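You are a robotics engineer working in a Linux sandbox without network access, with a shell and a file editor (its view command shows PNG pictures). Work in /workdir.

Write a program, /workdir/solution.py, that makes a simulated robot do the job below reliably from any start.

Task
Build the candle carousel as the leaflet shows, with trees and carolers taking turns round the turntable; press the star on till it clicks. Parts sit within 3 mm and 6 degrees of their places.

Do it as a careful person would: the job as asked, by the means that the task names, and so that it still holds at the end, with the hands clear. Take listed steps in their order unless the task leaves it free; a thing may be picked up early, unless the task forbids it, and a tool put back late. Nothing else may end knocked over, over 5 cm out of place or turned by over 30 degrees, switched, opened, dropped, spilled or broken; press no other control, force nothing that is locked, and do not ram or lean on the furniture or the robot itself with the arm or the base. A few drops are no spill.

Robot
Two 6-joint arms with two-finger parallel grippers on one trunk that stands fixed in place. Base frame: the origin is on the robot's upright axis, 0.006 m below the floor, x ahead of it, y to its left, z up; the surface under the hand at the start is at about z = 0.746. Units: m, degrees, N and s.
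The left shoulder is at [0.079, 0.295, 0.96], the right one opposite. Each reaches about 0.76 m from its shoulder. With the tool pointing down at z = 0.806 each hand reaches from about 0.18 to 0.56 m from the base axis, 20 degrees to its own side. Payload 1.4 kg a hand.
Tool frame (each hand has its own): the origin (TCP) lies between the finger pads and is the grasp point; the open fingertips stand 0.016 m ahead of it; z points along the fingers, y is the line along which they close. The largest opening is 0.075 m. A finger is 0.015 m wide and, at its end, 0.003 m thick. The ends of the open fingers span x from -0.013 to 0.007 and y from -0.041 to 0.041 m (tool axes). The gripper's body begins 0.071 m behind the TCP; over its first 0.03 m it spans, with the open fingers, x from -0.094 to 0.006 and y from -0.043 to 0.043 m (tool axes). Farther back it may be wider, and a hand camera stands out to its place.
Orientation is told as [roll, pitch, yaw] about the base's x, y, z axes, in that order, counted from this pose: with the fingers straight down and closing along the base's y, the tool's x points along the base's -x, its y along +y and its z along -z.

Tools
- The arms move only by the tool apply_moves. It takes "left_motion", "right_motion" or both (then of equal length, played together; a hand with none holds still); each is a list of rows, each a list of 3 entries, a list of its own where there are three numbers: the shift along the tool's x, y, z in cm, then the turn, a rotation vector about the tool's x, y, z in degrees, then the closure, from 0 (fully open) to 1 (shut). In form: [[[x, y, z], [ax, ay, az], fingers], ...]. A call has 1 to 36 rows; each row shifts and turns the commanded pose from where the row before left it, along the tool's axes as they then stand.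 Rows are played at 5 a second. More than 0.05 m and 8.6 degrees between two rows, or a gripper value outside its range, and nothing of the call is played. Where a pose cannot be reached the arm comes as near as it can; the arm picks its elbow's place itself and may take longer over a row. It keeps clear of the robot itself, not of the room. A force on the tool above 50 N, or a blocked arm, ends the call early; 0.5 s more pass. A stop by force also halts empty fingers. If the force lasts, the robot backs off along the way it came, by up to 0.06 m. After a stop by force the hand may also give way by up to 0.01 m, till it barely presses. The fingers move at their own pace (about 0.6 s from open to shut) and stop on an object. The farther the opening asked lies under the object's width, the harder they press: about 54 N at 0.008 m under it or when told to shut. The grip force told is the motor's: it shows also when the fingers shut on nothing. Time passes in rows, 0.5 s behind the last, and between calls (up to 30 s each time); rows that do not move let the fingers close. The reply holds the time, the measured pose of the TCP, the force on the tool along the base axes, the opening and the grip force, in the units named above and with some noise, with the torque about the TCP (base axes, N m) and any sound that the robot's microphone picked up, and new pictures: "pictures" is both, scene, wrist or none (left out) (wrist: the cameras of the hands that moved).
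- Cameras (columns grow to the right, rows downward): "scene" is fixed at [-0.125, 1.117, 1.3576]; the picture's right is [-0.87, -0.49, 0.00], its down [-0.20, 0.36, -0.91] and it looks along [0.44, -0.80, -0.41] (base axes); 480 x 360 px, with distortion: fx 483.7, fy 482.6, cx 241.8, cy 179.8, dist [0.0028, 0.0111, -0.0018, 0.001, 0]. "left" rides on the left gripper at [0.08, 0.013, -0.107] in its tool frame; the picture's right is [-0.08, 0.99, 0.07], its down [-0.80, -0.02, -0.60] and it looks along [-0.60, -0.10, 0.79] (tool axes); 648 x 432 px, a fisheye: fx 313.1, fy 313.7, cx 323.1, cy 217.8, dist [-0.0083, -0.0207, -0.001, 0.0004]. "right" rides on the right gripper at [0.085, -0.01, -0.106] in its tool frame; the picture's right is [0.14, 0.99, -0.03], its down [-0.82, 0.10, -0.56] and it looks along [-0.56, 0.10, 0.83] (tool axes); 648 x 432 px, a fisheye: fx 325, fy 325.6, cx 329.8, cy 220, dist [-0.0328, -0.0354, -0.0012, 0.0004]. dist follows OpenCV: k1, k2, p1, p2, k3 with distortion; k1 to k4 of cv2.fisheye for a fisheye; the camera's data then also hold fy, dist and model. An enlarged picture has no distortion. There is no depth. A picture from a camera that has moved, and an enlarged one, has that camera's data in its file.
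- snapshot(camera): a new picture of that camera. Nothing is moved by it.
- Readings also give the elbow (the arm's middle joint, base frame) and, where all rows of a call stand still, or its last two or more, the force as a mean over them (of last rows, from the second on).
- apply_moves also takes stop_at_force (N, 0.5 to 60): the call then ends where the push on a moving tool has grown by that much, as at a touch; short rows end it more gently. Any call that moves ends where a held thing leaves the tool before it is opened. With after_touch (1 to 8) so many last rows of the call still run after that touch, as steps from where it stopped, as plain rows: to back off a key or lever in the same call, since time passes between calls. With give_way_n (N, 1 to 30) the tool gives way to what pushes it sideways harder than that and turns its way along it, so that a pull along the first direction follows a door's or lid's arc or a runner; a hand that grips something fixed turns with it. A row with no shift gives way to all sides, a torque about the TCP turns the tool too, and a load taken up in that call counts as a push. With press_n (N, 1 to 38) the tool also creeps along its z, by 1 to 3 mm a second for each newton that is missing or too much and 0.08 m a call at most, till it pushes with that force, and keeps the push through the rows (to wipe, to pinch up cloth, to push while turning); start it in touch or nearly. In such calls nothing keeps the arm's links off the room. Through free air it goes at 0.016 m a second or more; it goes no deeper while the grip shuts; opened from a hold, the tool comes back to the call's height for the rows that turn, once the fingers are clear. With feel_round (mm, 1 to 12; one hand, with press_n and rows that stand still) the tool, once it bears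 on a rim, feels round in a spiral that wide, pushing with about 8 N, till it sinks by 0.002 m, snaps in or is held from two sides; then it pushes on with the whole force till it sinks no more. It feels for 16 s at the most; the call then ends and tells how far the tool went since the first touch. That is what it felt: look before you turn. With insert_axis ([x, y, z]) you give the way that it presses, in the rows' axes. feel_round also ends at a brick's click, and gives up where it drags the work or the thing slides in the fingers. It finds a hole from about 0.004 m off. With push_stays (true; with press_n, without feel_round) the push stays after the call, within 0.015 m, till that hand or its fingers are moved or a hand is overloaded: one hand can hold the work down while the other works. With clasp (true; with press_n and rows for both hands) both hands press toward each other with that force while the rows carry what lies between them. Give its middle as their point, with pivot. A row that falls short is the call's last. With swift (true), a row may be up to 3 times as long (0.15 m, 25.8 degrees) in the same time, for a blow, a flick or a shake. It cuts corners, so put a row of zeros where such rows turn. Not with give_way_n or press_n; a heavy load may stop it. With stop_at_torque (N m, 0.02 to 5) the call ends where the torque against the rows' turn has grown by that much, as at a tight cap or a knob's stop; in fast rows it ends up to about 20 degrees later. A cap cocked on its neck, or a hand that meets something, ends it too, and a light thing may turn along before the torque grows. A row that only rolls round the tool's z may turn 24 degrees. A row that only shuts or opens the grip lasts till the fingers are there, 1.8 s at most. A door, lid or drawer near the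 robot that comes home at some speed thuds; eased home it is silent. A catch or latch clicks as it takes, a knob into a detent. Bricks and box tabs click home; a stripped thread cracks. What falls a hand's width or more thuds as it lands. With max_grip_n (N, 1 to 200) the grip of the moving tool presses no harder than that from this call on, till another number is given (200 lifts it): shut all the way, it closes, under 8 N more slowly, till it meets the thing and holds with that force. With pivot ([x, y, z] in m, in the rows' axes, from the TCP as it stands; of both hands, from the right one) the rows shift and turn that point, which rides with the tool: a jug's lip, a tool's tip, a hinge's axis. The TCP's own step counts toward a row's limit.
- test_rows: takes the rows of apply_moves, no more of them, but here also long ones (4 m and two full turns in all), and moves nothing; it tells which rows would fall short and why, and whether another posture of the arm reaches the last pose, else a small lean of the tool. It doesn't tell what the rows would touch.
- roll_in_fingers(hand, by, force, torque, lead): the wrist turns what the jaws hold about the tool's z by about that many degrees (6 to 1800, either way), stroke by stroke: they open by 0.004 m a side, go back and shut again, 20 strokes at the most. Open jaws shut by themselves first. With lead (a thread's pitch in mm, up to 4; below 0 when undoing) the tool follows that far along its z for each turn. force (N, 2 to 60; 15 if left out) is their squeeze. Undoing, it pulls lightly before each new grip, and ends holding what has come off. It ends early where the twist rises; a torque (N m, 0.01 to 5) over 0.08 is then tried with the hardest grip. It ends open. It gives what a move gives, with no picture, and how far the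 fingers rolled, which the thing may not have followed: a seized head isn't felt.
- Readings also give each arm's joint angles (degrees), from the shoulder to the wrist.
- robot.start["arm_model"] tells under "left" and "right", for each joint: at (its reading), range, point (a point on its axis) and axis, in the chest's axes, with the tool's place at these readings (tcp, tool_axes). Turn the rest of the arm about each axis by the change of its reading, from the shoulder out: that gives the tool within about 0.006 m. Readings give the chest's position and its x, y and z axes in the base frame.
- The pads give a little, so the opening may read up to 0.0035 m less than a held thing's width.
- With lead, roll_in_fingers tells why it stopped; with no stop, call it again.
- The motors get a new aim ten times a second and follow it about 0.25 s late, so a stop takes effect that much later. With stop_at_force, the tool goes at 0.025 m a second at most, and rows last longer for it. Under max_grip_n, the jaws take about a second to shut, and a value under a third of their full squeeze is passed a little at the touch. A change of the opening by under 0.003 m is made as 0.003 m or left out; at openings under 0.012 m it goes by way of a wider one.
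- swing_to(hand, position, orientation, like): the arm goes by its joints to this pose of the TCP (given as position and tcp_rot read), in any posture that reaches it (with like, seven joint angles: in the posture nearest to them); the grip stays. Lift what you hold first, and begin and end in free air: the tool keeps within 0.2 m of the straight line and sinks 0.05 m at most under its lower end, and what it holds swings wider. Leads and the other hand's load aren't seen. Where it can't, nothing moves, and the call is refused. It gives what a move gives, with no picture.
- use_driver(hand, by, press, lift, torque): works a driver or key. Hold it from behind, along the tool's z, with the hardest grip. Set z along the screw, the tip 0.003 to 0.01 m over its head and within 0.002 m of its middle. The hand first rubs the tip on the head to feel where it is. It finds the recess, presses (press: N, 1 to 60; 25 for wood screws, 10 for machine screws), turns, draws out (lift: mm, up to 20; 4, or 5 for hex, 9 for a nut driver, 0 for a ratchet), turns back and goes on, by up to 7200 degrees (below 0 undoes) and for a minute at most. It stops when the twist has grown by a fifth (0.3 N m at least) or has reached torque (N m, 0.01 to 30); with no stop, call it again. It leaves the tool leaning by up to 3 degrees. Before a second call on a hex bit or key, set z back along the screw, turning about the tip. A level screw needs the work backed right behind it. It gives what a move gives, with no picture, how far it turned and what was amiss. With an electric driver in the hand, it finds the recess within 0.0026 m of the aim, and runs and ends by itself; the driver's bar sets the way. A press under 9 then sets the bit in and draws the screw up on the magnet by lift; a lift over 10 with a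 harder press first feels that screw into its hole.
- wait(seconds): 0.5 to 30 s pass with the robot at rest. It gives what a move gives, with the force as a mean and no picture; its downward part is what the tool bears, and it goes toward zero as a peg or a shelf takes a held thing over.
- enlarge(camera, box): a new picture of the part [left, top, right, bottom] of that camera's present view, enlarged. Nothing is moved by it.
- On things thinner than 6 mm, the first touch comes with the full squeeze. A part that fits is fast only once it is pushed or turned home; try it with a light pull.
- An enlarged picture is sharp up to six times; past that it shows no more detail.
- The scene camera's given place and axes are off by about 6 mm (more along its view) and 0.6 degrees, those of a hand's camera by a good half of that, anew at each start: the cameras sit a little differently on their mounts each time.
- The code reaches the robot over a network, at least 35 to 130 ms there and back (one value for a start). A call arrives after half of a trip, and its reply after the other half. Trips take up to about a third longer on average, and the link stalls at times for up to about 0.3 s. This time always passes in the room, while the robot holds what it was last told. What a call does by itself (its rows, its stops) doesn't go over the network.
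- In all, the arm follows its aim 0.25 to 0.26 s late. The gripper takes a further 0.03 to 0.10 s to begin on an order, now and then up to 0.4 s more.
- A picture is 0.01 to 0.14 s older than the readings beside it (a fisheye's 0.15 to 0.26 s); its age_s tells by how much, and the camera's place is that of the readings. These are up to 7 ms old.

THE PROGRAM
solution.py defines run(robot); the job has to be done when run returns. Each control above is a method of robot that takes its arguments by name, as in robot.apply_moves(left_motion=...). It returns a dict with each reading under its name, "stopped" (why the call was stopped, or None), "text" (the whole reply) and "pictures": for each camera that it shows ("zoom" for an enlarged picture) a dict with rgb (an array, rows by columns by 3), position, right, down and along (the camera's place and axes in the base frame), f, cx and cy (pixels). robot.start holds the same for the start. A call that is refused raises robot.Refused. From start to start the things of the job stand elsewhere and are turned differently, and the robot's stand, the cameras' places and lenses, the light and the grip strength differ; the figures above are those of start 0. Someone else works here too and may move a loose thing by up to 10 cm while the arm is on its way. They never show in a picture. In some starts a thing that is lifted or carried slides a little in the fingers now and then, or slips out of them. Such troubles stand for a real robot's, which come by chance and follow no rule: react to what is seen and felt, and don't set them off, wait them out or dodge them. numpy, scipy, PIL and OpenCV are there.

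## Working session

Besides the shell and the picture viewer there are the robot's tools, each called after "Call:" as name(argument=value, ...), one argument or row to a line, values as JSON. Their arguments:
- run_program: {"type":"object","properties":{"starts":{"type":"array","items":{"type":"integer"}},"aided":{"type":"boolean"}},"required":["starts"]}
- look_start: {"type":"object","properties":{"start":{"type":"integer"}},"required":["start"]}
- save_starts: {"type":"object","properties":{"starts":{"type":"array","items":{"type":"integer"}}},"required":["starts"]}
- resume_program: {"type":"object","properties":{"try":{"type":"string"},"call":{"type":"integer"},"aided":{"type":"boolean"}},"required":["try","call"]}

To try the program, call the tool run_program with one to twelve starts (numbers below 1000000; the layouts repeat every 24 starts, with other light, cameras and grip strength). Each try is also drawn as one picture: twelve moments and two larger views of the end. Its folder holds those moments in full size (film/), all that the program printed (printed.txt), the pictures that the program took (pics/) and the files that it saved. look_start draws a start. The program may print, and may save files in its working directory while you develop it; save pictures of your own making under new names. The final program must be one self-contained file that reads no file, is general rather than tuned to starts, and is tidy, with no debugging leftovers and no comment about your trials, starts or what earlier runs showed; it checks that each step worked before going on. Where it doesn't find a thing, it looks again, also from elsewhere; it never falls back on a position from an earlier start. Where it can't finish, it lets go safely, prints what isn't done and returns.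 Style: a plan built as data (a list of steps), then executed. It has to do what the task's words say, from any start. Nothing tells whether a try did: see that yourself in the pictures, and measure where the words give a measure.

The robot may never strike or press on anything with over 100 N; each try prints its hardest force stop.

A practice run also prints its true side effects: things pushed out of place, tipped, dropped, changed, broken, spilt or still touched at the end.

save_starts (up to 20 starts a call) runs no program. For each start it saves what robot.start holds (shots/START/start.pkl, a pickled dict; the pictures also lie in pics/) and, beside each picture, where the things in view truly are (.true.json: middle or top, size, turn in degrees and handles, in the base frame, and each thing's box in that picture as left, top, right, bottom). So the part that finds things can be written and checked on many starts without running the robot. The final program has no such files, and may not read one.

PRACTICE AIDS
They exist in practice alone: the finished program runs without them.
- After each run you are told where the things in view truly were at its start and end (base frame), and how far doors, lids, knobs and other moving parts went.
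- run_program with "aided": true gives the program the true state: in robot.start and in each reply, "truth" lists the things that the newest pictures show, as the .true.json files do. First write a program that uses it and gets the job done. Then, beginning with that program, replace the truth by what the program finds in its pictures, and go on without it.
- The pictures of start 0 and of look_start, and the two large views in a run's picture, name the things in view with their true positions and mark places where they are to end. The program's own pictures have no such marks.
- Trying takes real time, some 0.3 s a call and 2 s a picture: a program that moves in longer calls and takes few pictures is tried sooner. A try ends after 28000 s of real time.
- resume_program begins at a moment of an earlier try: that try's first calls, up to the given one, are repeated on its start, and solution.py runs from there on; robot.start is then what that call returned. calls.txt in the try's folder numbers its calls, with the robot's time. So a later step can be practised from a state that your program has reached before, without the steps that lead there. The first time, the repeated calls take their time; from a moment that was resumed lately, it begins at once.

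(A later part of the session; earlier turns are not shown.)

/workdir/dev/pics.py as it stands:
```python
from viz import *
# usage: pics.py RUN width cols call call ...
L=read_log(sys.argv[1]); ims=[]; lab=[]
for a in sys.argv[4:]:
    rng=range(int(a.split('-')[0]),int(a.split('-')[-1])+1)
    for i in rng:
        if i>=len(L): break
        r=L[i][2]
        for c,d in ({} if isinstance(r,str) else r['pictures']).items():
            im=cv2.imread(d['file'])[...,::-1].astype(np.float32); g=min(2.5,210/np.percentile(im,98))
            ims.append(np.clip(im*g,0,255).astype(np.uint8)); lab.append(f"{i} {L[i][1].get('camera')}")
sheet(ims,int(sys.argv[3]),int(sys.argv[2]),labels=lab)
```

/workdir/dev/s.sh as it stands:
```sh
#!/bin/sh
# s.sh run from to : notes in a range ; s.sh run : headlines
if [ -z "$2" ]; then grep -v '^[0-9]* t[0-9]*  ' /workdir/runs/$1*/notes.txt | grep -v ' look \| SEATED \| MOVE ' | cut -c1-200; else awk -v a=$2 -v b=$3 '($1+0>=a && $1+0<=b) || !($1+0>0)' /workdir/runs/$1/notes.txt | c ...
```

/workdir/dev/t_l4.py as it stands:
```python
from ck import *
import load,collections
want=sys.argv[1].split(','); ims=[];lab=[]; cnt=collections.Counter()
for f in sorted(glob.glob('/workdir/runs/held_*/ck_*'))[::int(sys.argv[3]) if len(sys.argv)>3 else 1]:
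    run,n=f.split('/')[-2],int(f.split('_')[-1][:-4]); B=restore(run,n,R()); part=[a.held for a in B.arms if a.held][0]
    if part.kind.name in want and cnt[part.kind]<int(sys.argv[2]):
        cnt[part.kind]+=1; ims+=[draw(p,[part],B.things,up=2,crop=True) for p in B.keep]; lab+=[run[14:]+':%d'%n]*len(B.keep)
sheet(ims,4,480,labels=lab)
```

View /tmp/m.png

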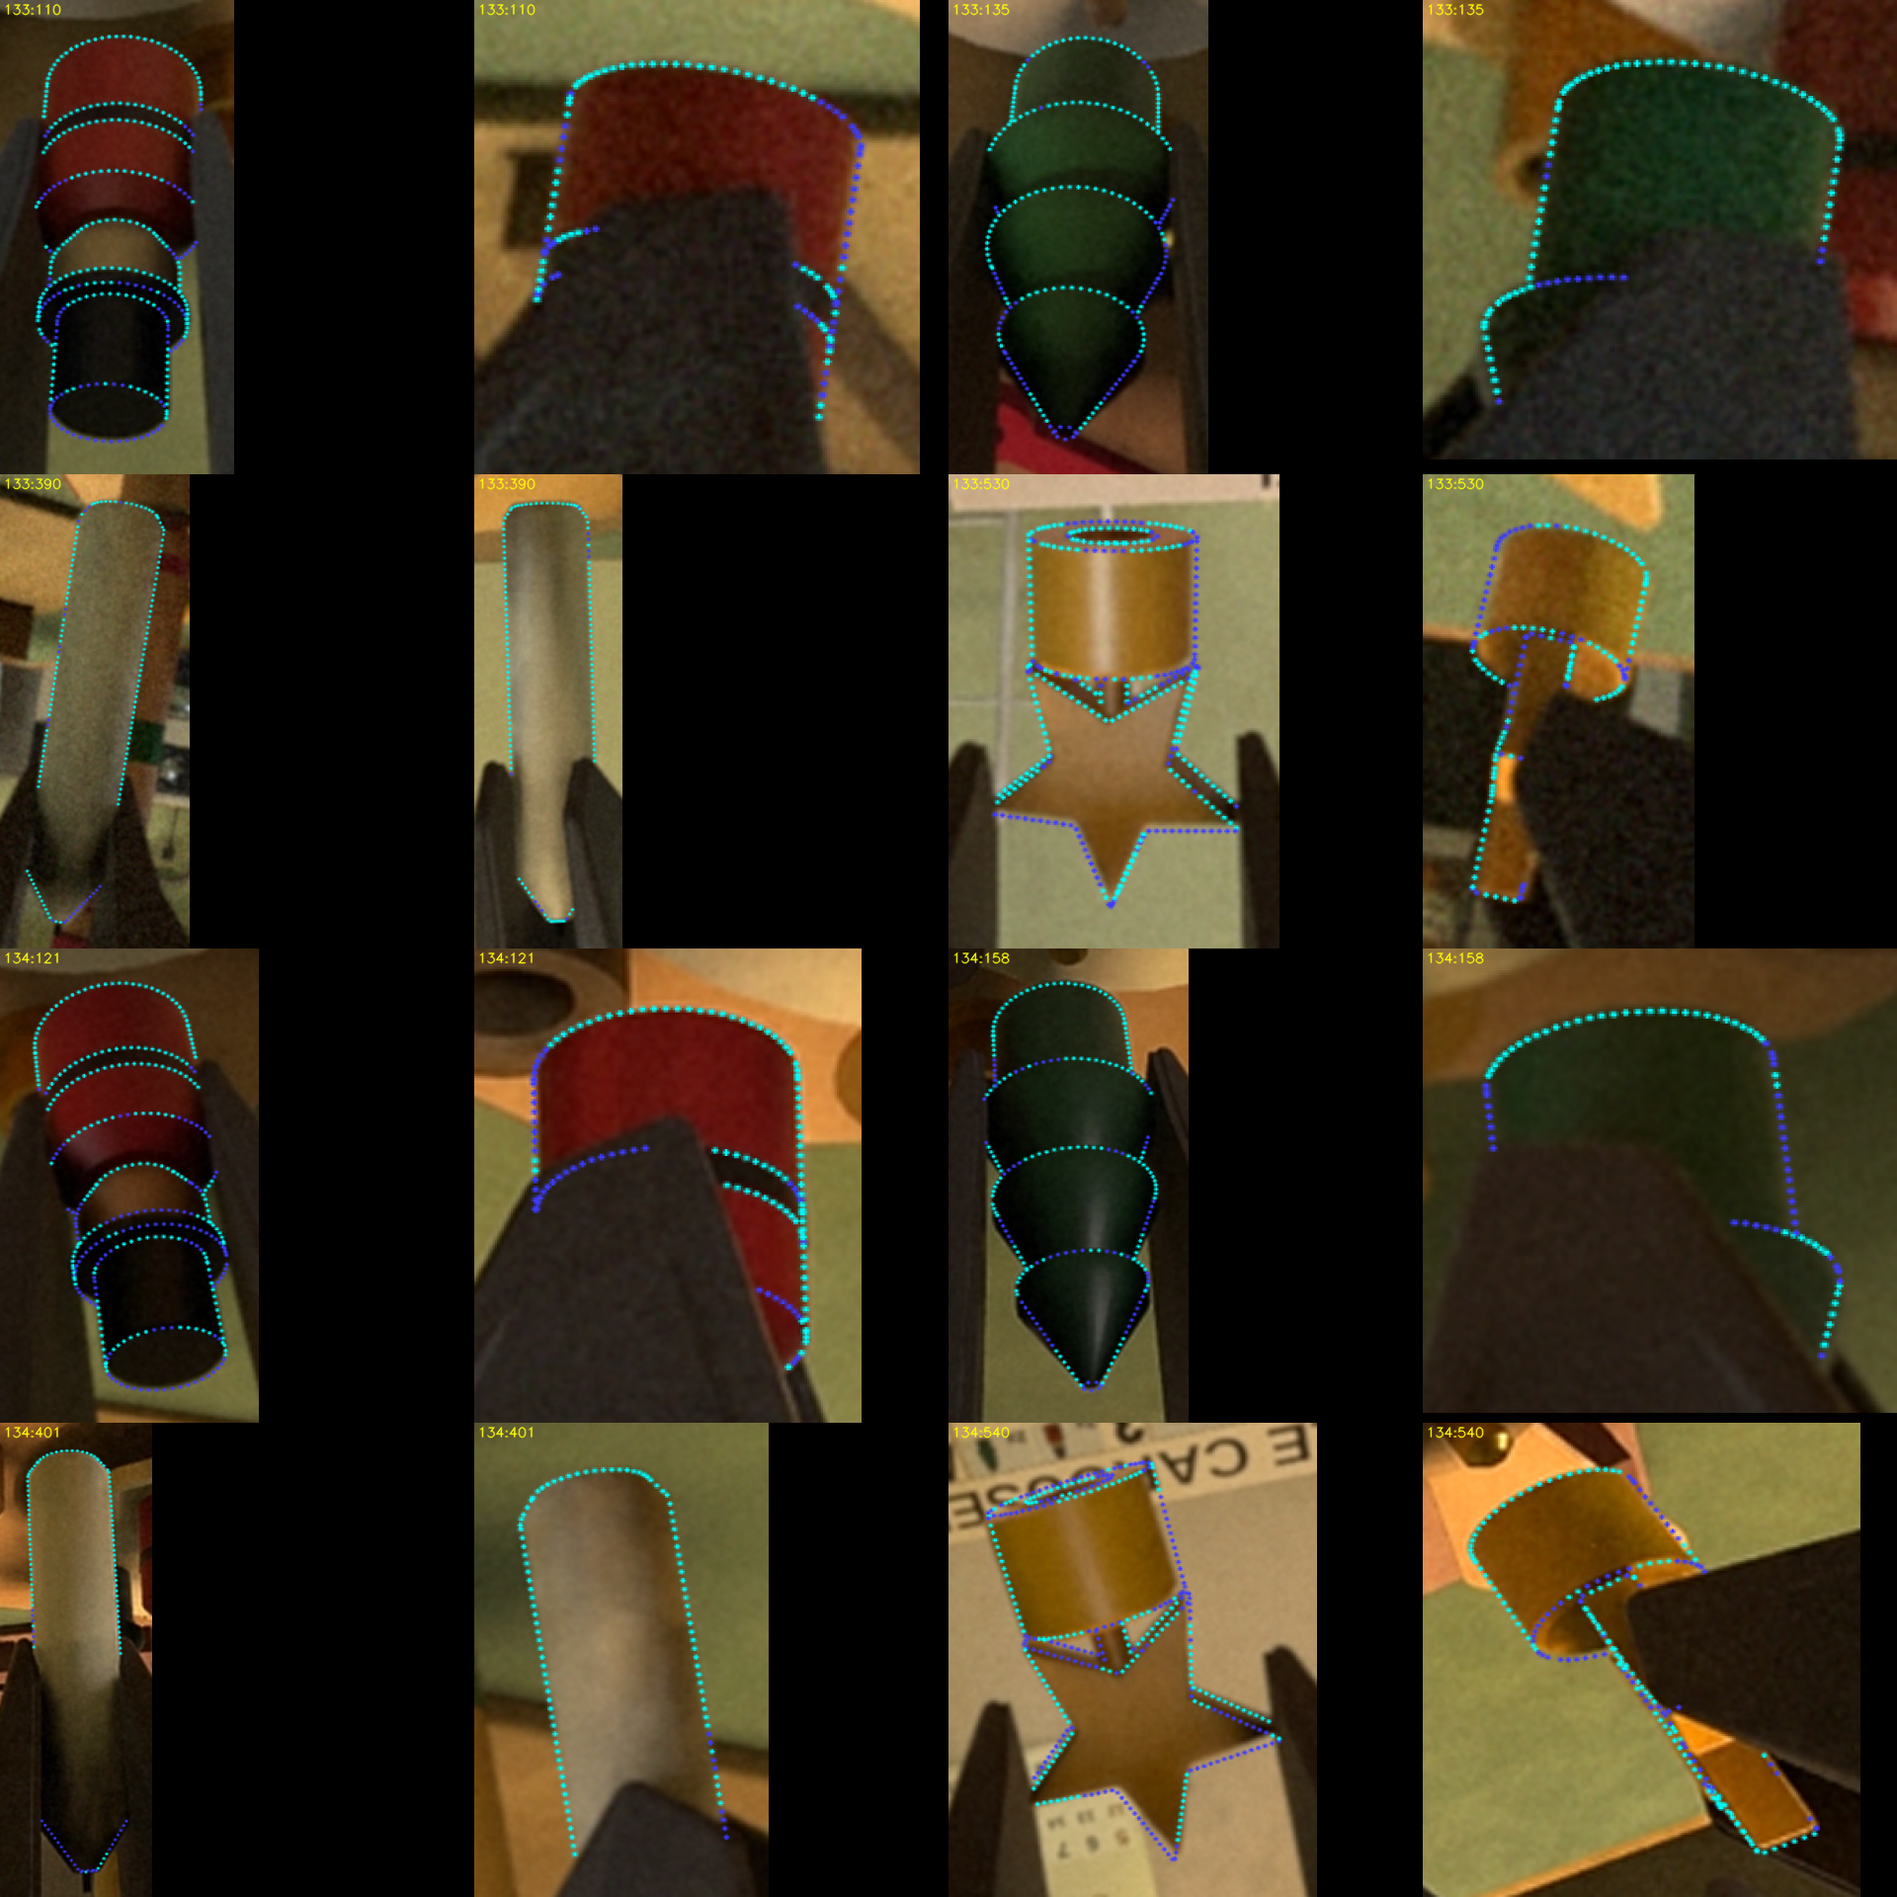

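```bash
cd /workdir/dev && sed -i 's/sheet(ims,4,480/sheet(ims,5,400/' t_l4.py && python t_l4.py turntable,fan,spindle,cross,pillar 1 -1; cd ..; sh dev/s.sh 035_start123 588 647 150 | grep -v "build\|approach"
```

```text
588 t896 MOVE star [0.0 0.0 33.0] left 2.37 tilt 64.00 (30)
590 t900   near [4.0 -0.8 -0.4 -0.1 0.0 0.3] ((sta 0.18 0.36))
591 t900   close star [3.1 -3.6 -1.4 3.5 2.1 1.9] (0.79)
595 t907  closed 28.10 of 28.64 [-0.3 -0.7 -0.0 -0.2 0.0 0.1] [-0.2 -1.0 4.0]
602 t921   load (0.58) [-0.6 0.4 3.2 6.3 -3.6 3.3]
603 t924  bring [0.4 0.3 0.0 0.2 0.0 0.3] [0.4 0.3 0.0 0.2 0.0 0.3] [0.1 0.5 0.0]
605 t924   load (0.51 0.59) [1.3 0.3 -5.8 -2.1 11.7 0.2]
605 t924  lined up [6.9 0.2 -1.2 1.4 -11.7 -1.0]
607 t929  bring [-0.1 -1.0 -1.9 0.2 0.3 -0.2] [-0.1 0.6 -0.1 0.1 0.1 0.2] [-0.5 0.7 0.7]
609 t929   load (0.44 0.50 0.52 0.49 0.53) [-2.5 0.0 8.4 -2.6 -13.8 -0.9]
609 t929  lined up [-10.8 2.6 -0.1 -1.3 13.9 -2.7]
610 t933  bring [0.1 0.1 -1.2 0.2 0.1 0.1] [0.1 0.1 -1.2 0.2 0.1 0.1] [0.8 0.0 -0.2]
612 t933   load (0.59) [0.1 0.1 0.4 -1.7 -1.0 -0.8]
612 t933  lined up [3.2 -4.9 -2.0 -0.2 0.7 -2.4]
613 t936  bring [0.1 -0.6 0.4 -0.2 -0.1 -0.0] [0.1 -0.6 0.4 -0.2 -0.1 -0.0] [0.7 -0.1 0.7]
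615 t936   load (0.57) [0.1 -0.0 -0.1 0.1 0.2 0.0]
615 t936  lined up [0.1 -0.6 0.5 -0.2 -0.2 0.0]
618 t939   load (0.58) [-0.2 -0.1 0.3 0.8 0.1 0.3]
618 t939  home 0.00 [-0.2 -0.4 -8.6 1.4 1.2 0.3]
619 t941  bring [1.6 -2.0 6.1 -0.9 -0.5 0.1] [1.6 -2.0 6.1 -0.9 -0.5 0.1] [-0.2 0.8 -0.3]
623 t946  bring [1.1 -2.3 1.6 -0.6 -0.3 -0.1] [0.9 -1.1 2.0 -0.3 -0.3 0.0] [0.2 0.8 0.3]
625 t946   load (0.57) [0.1 0.1 0.0 -0.8 -0.1 -0.2]
625 t946  lined up [-2.6 2.0 2.6 -0.5 -0.4 -0.4]
628 t950  bring [0.2 -0.2 2.5 -0.8 -0.4 -0.0] [0.2 -0.5 1.3 -0.4 -0.0 0.2] [0.8 -2.6 0.0]
630 t950   load (0.61) [-0.2 0.0 0.3 0.5 -0.4 0.3]
630 t950  lined up [0.5 -0.7 2.3 -0.6 0.3 0.8]
633 t954   load (0.51 0.49 0.50 0.49 0.45 0.48 0.09 0.46 0.51 0.46 0.26 0.12 0.35 0.46 0.09 0.17 0.13 0.01 0.29 0.08 0.47 0.42 0.07 0.03 0.17 0.02) [0
633 t954  home 1.50 [3.7 -0.4 -0.0 0.5 -1.2 0.5]
637 t961 SEATED star [-1.7 -1.3 -12.6 -0.5 0.0 -1.7] (0.12 0.14) at [-4.7 -4.9 196.5]
637 t961 SECOND LOOK
643 t970 SEATED star [6.3 0.8 -0.2 -0.9 1.3 -0.0] (0.11 0.08) at [3.1 -4.0 209.4]
643 t970 SECOND LOOK
647 t975 SEATED star [15.2 -9.5 -0.7 -2.4 4.7 -5.2] (0.12 0.20) at [11.2 -14.9 208.8]
647 t975 TROUBLE put the star on the fan : the star does not sit in its place 
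```

View /tmp/m.png

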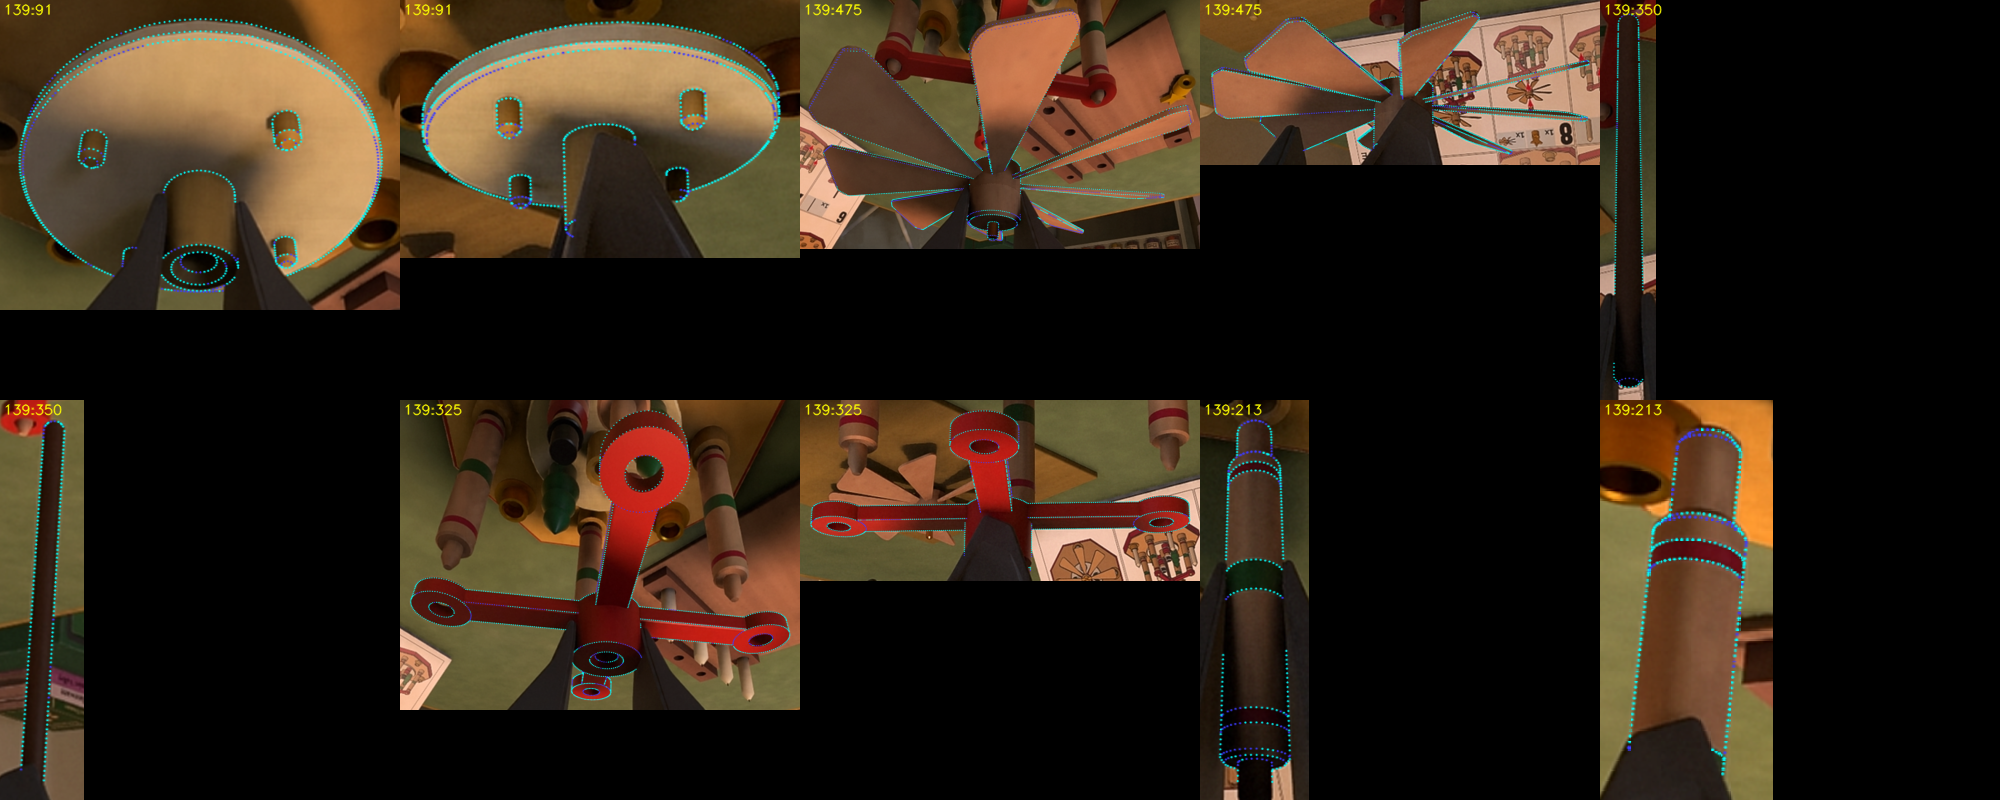

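```bash
cd /workdir && for r in 120 122; do grep -n "TROUBLE" -B12 runs/035_start$r/notes.txt | grep -v " build " | cut -d' ' -f1- | cut -c1-160; done; cd dev; python pics.py 035_start123 400 5 600-637
```

```text
196-300 t464   load (0.66) [0.1 0.1 -0.1 -0.1 0.1 0.0]
197-300 t464  home 0.00 [-0.2 -0.2 0.1 -0.1 -0.0 -0.1]
199-304 t469 SEATED pillar [0.5 -0.0 -0.2 0.2 0.1 -0.0] (0.75 0.69) at [-47.6 48.0 18.0]
200-304 t469 MOVE cross [0.0 0.0 132.8] right 1.08 tilt 16.00 (16 19)
201-306 t472   near [0.2 0.3 -2.3 0.1 -0.1 0.2] ()
202-307 t472   close cross [-0.6 -0.1 1.3 0.0 -0.2 0.1] (0.83)
203-308 t474  approach [1.4 0.1 -0.3 -0.0 -0.0 -0.0] [1.4 0.1 -0.3 -0.0 -0.0 -0.0] open 52.00
204-309 t476  approach [0.9 -0.3 0.9 -0.0 0.1 0.0] [0.9 -0.3 0.9 -0.0 0.1 0.0] open 52.00
205-310 t478  approach [-0.1 -0.3 -0.2 -0.0 -0.3 -0.0] [-0.1 -0.3 -0.2 -0.0 -0.3 -0.0] open 52.00
206-311 t479  closed 16.90 of 29.31 [-0.1 -0.0 0.1 0.0 -0.1 -0.0] [0.3 -0.1 -0.4]
207:313 t483 TROUBLE lay the cross on the pillars : the fingers missed the cross 
--
353-531 t810   load (0.75) [0.0 -0.0 -0.1 0.0 -0.0 0.0]
354-531 t810  home 0.00 [-0.6 -3.3 0.3 -0.2 0.4 -0.1]
356-535 t815 SEATED fan [-1.6 0.9 -0.4 -0.1 -0.2 2.2] (0.78 0.72) at [0.6 -0.5 176.4]
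357-535 t815 MOVE star [0.0 0.0 33.0] left 3.07 tilt 80.00 (30)
358-537 t821   near [-0.3 1.0 0.5 0.4 -0.5 -0.1] ()
359-538 t821   close star [-1.1 0.4 -2.5 3.1 -1.1 -0.1] (0.92)
360-539 t824  approach [-0.1 0.1 0.9 0.0 0.1 -0.0] [-0.1 0.1 0.9 0.0 0.1 -0.0] open 39.10
361-540 t825  approach [-0.5 0.1 1.3 0.0 0.1 0.1] [-0.5 0.1 1.3 0.0 0.1 0.1] open 39.10
362-545 t831  approach [-2.6 -0.0 -5.1 0.0 0.1 0.2] [0.1 -0.3 -1.7 -0.0 -0.0 -0.0] open 39.10
363-546 t833  closed 30.10 of 30.88 [0.1 0.4 -0.2 0.1 -0.0 -0.0] [-1.1 -0.8 2.7]
365:551 t842 TROUBLE put the star on the fan : the left arm was stopped in row 5 (left hand): the held thing left the tool; the commanded pose is now the measur
399-598 t963   load (0.59) [0.7 1.5 0.3 -8.9 1.5 0.4]
400-602 t970  bring [0.4 0.2 4.4 0.1 -0.1 -0.1] [0.4 0.7 1.7 0.1 -0.1 -0.1] [-1.0 -0.2 0.0]
402-604 t970   load (0.57) [-0.4 0.5 0.8 -0.2 -0.8 1.0]
403-604 t970  lined up [-0.6 0.2 1.3 -1.2 0.4 -0.2]
405-607 t973   load (0.58) [0.7 -0.4 -0.2 0.8 0.0 -0.4]
406-607 t973  home 0.00 [0.0 0.7 0.2 0.1 0.7 1.0]
408-611 t978 SEATED star [0.1 -0.4 -0.3 -0.5 -0.7 -1.3] (0.59 0.54) at [0.2 1.5 209.3]
409:611 t978 TROUBLE put the star on the fan : no hand can take the star to its place 
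```

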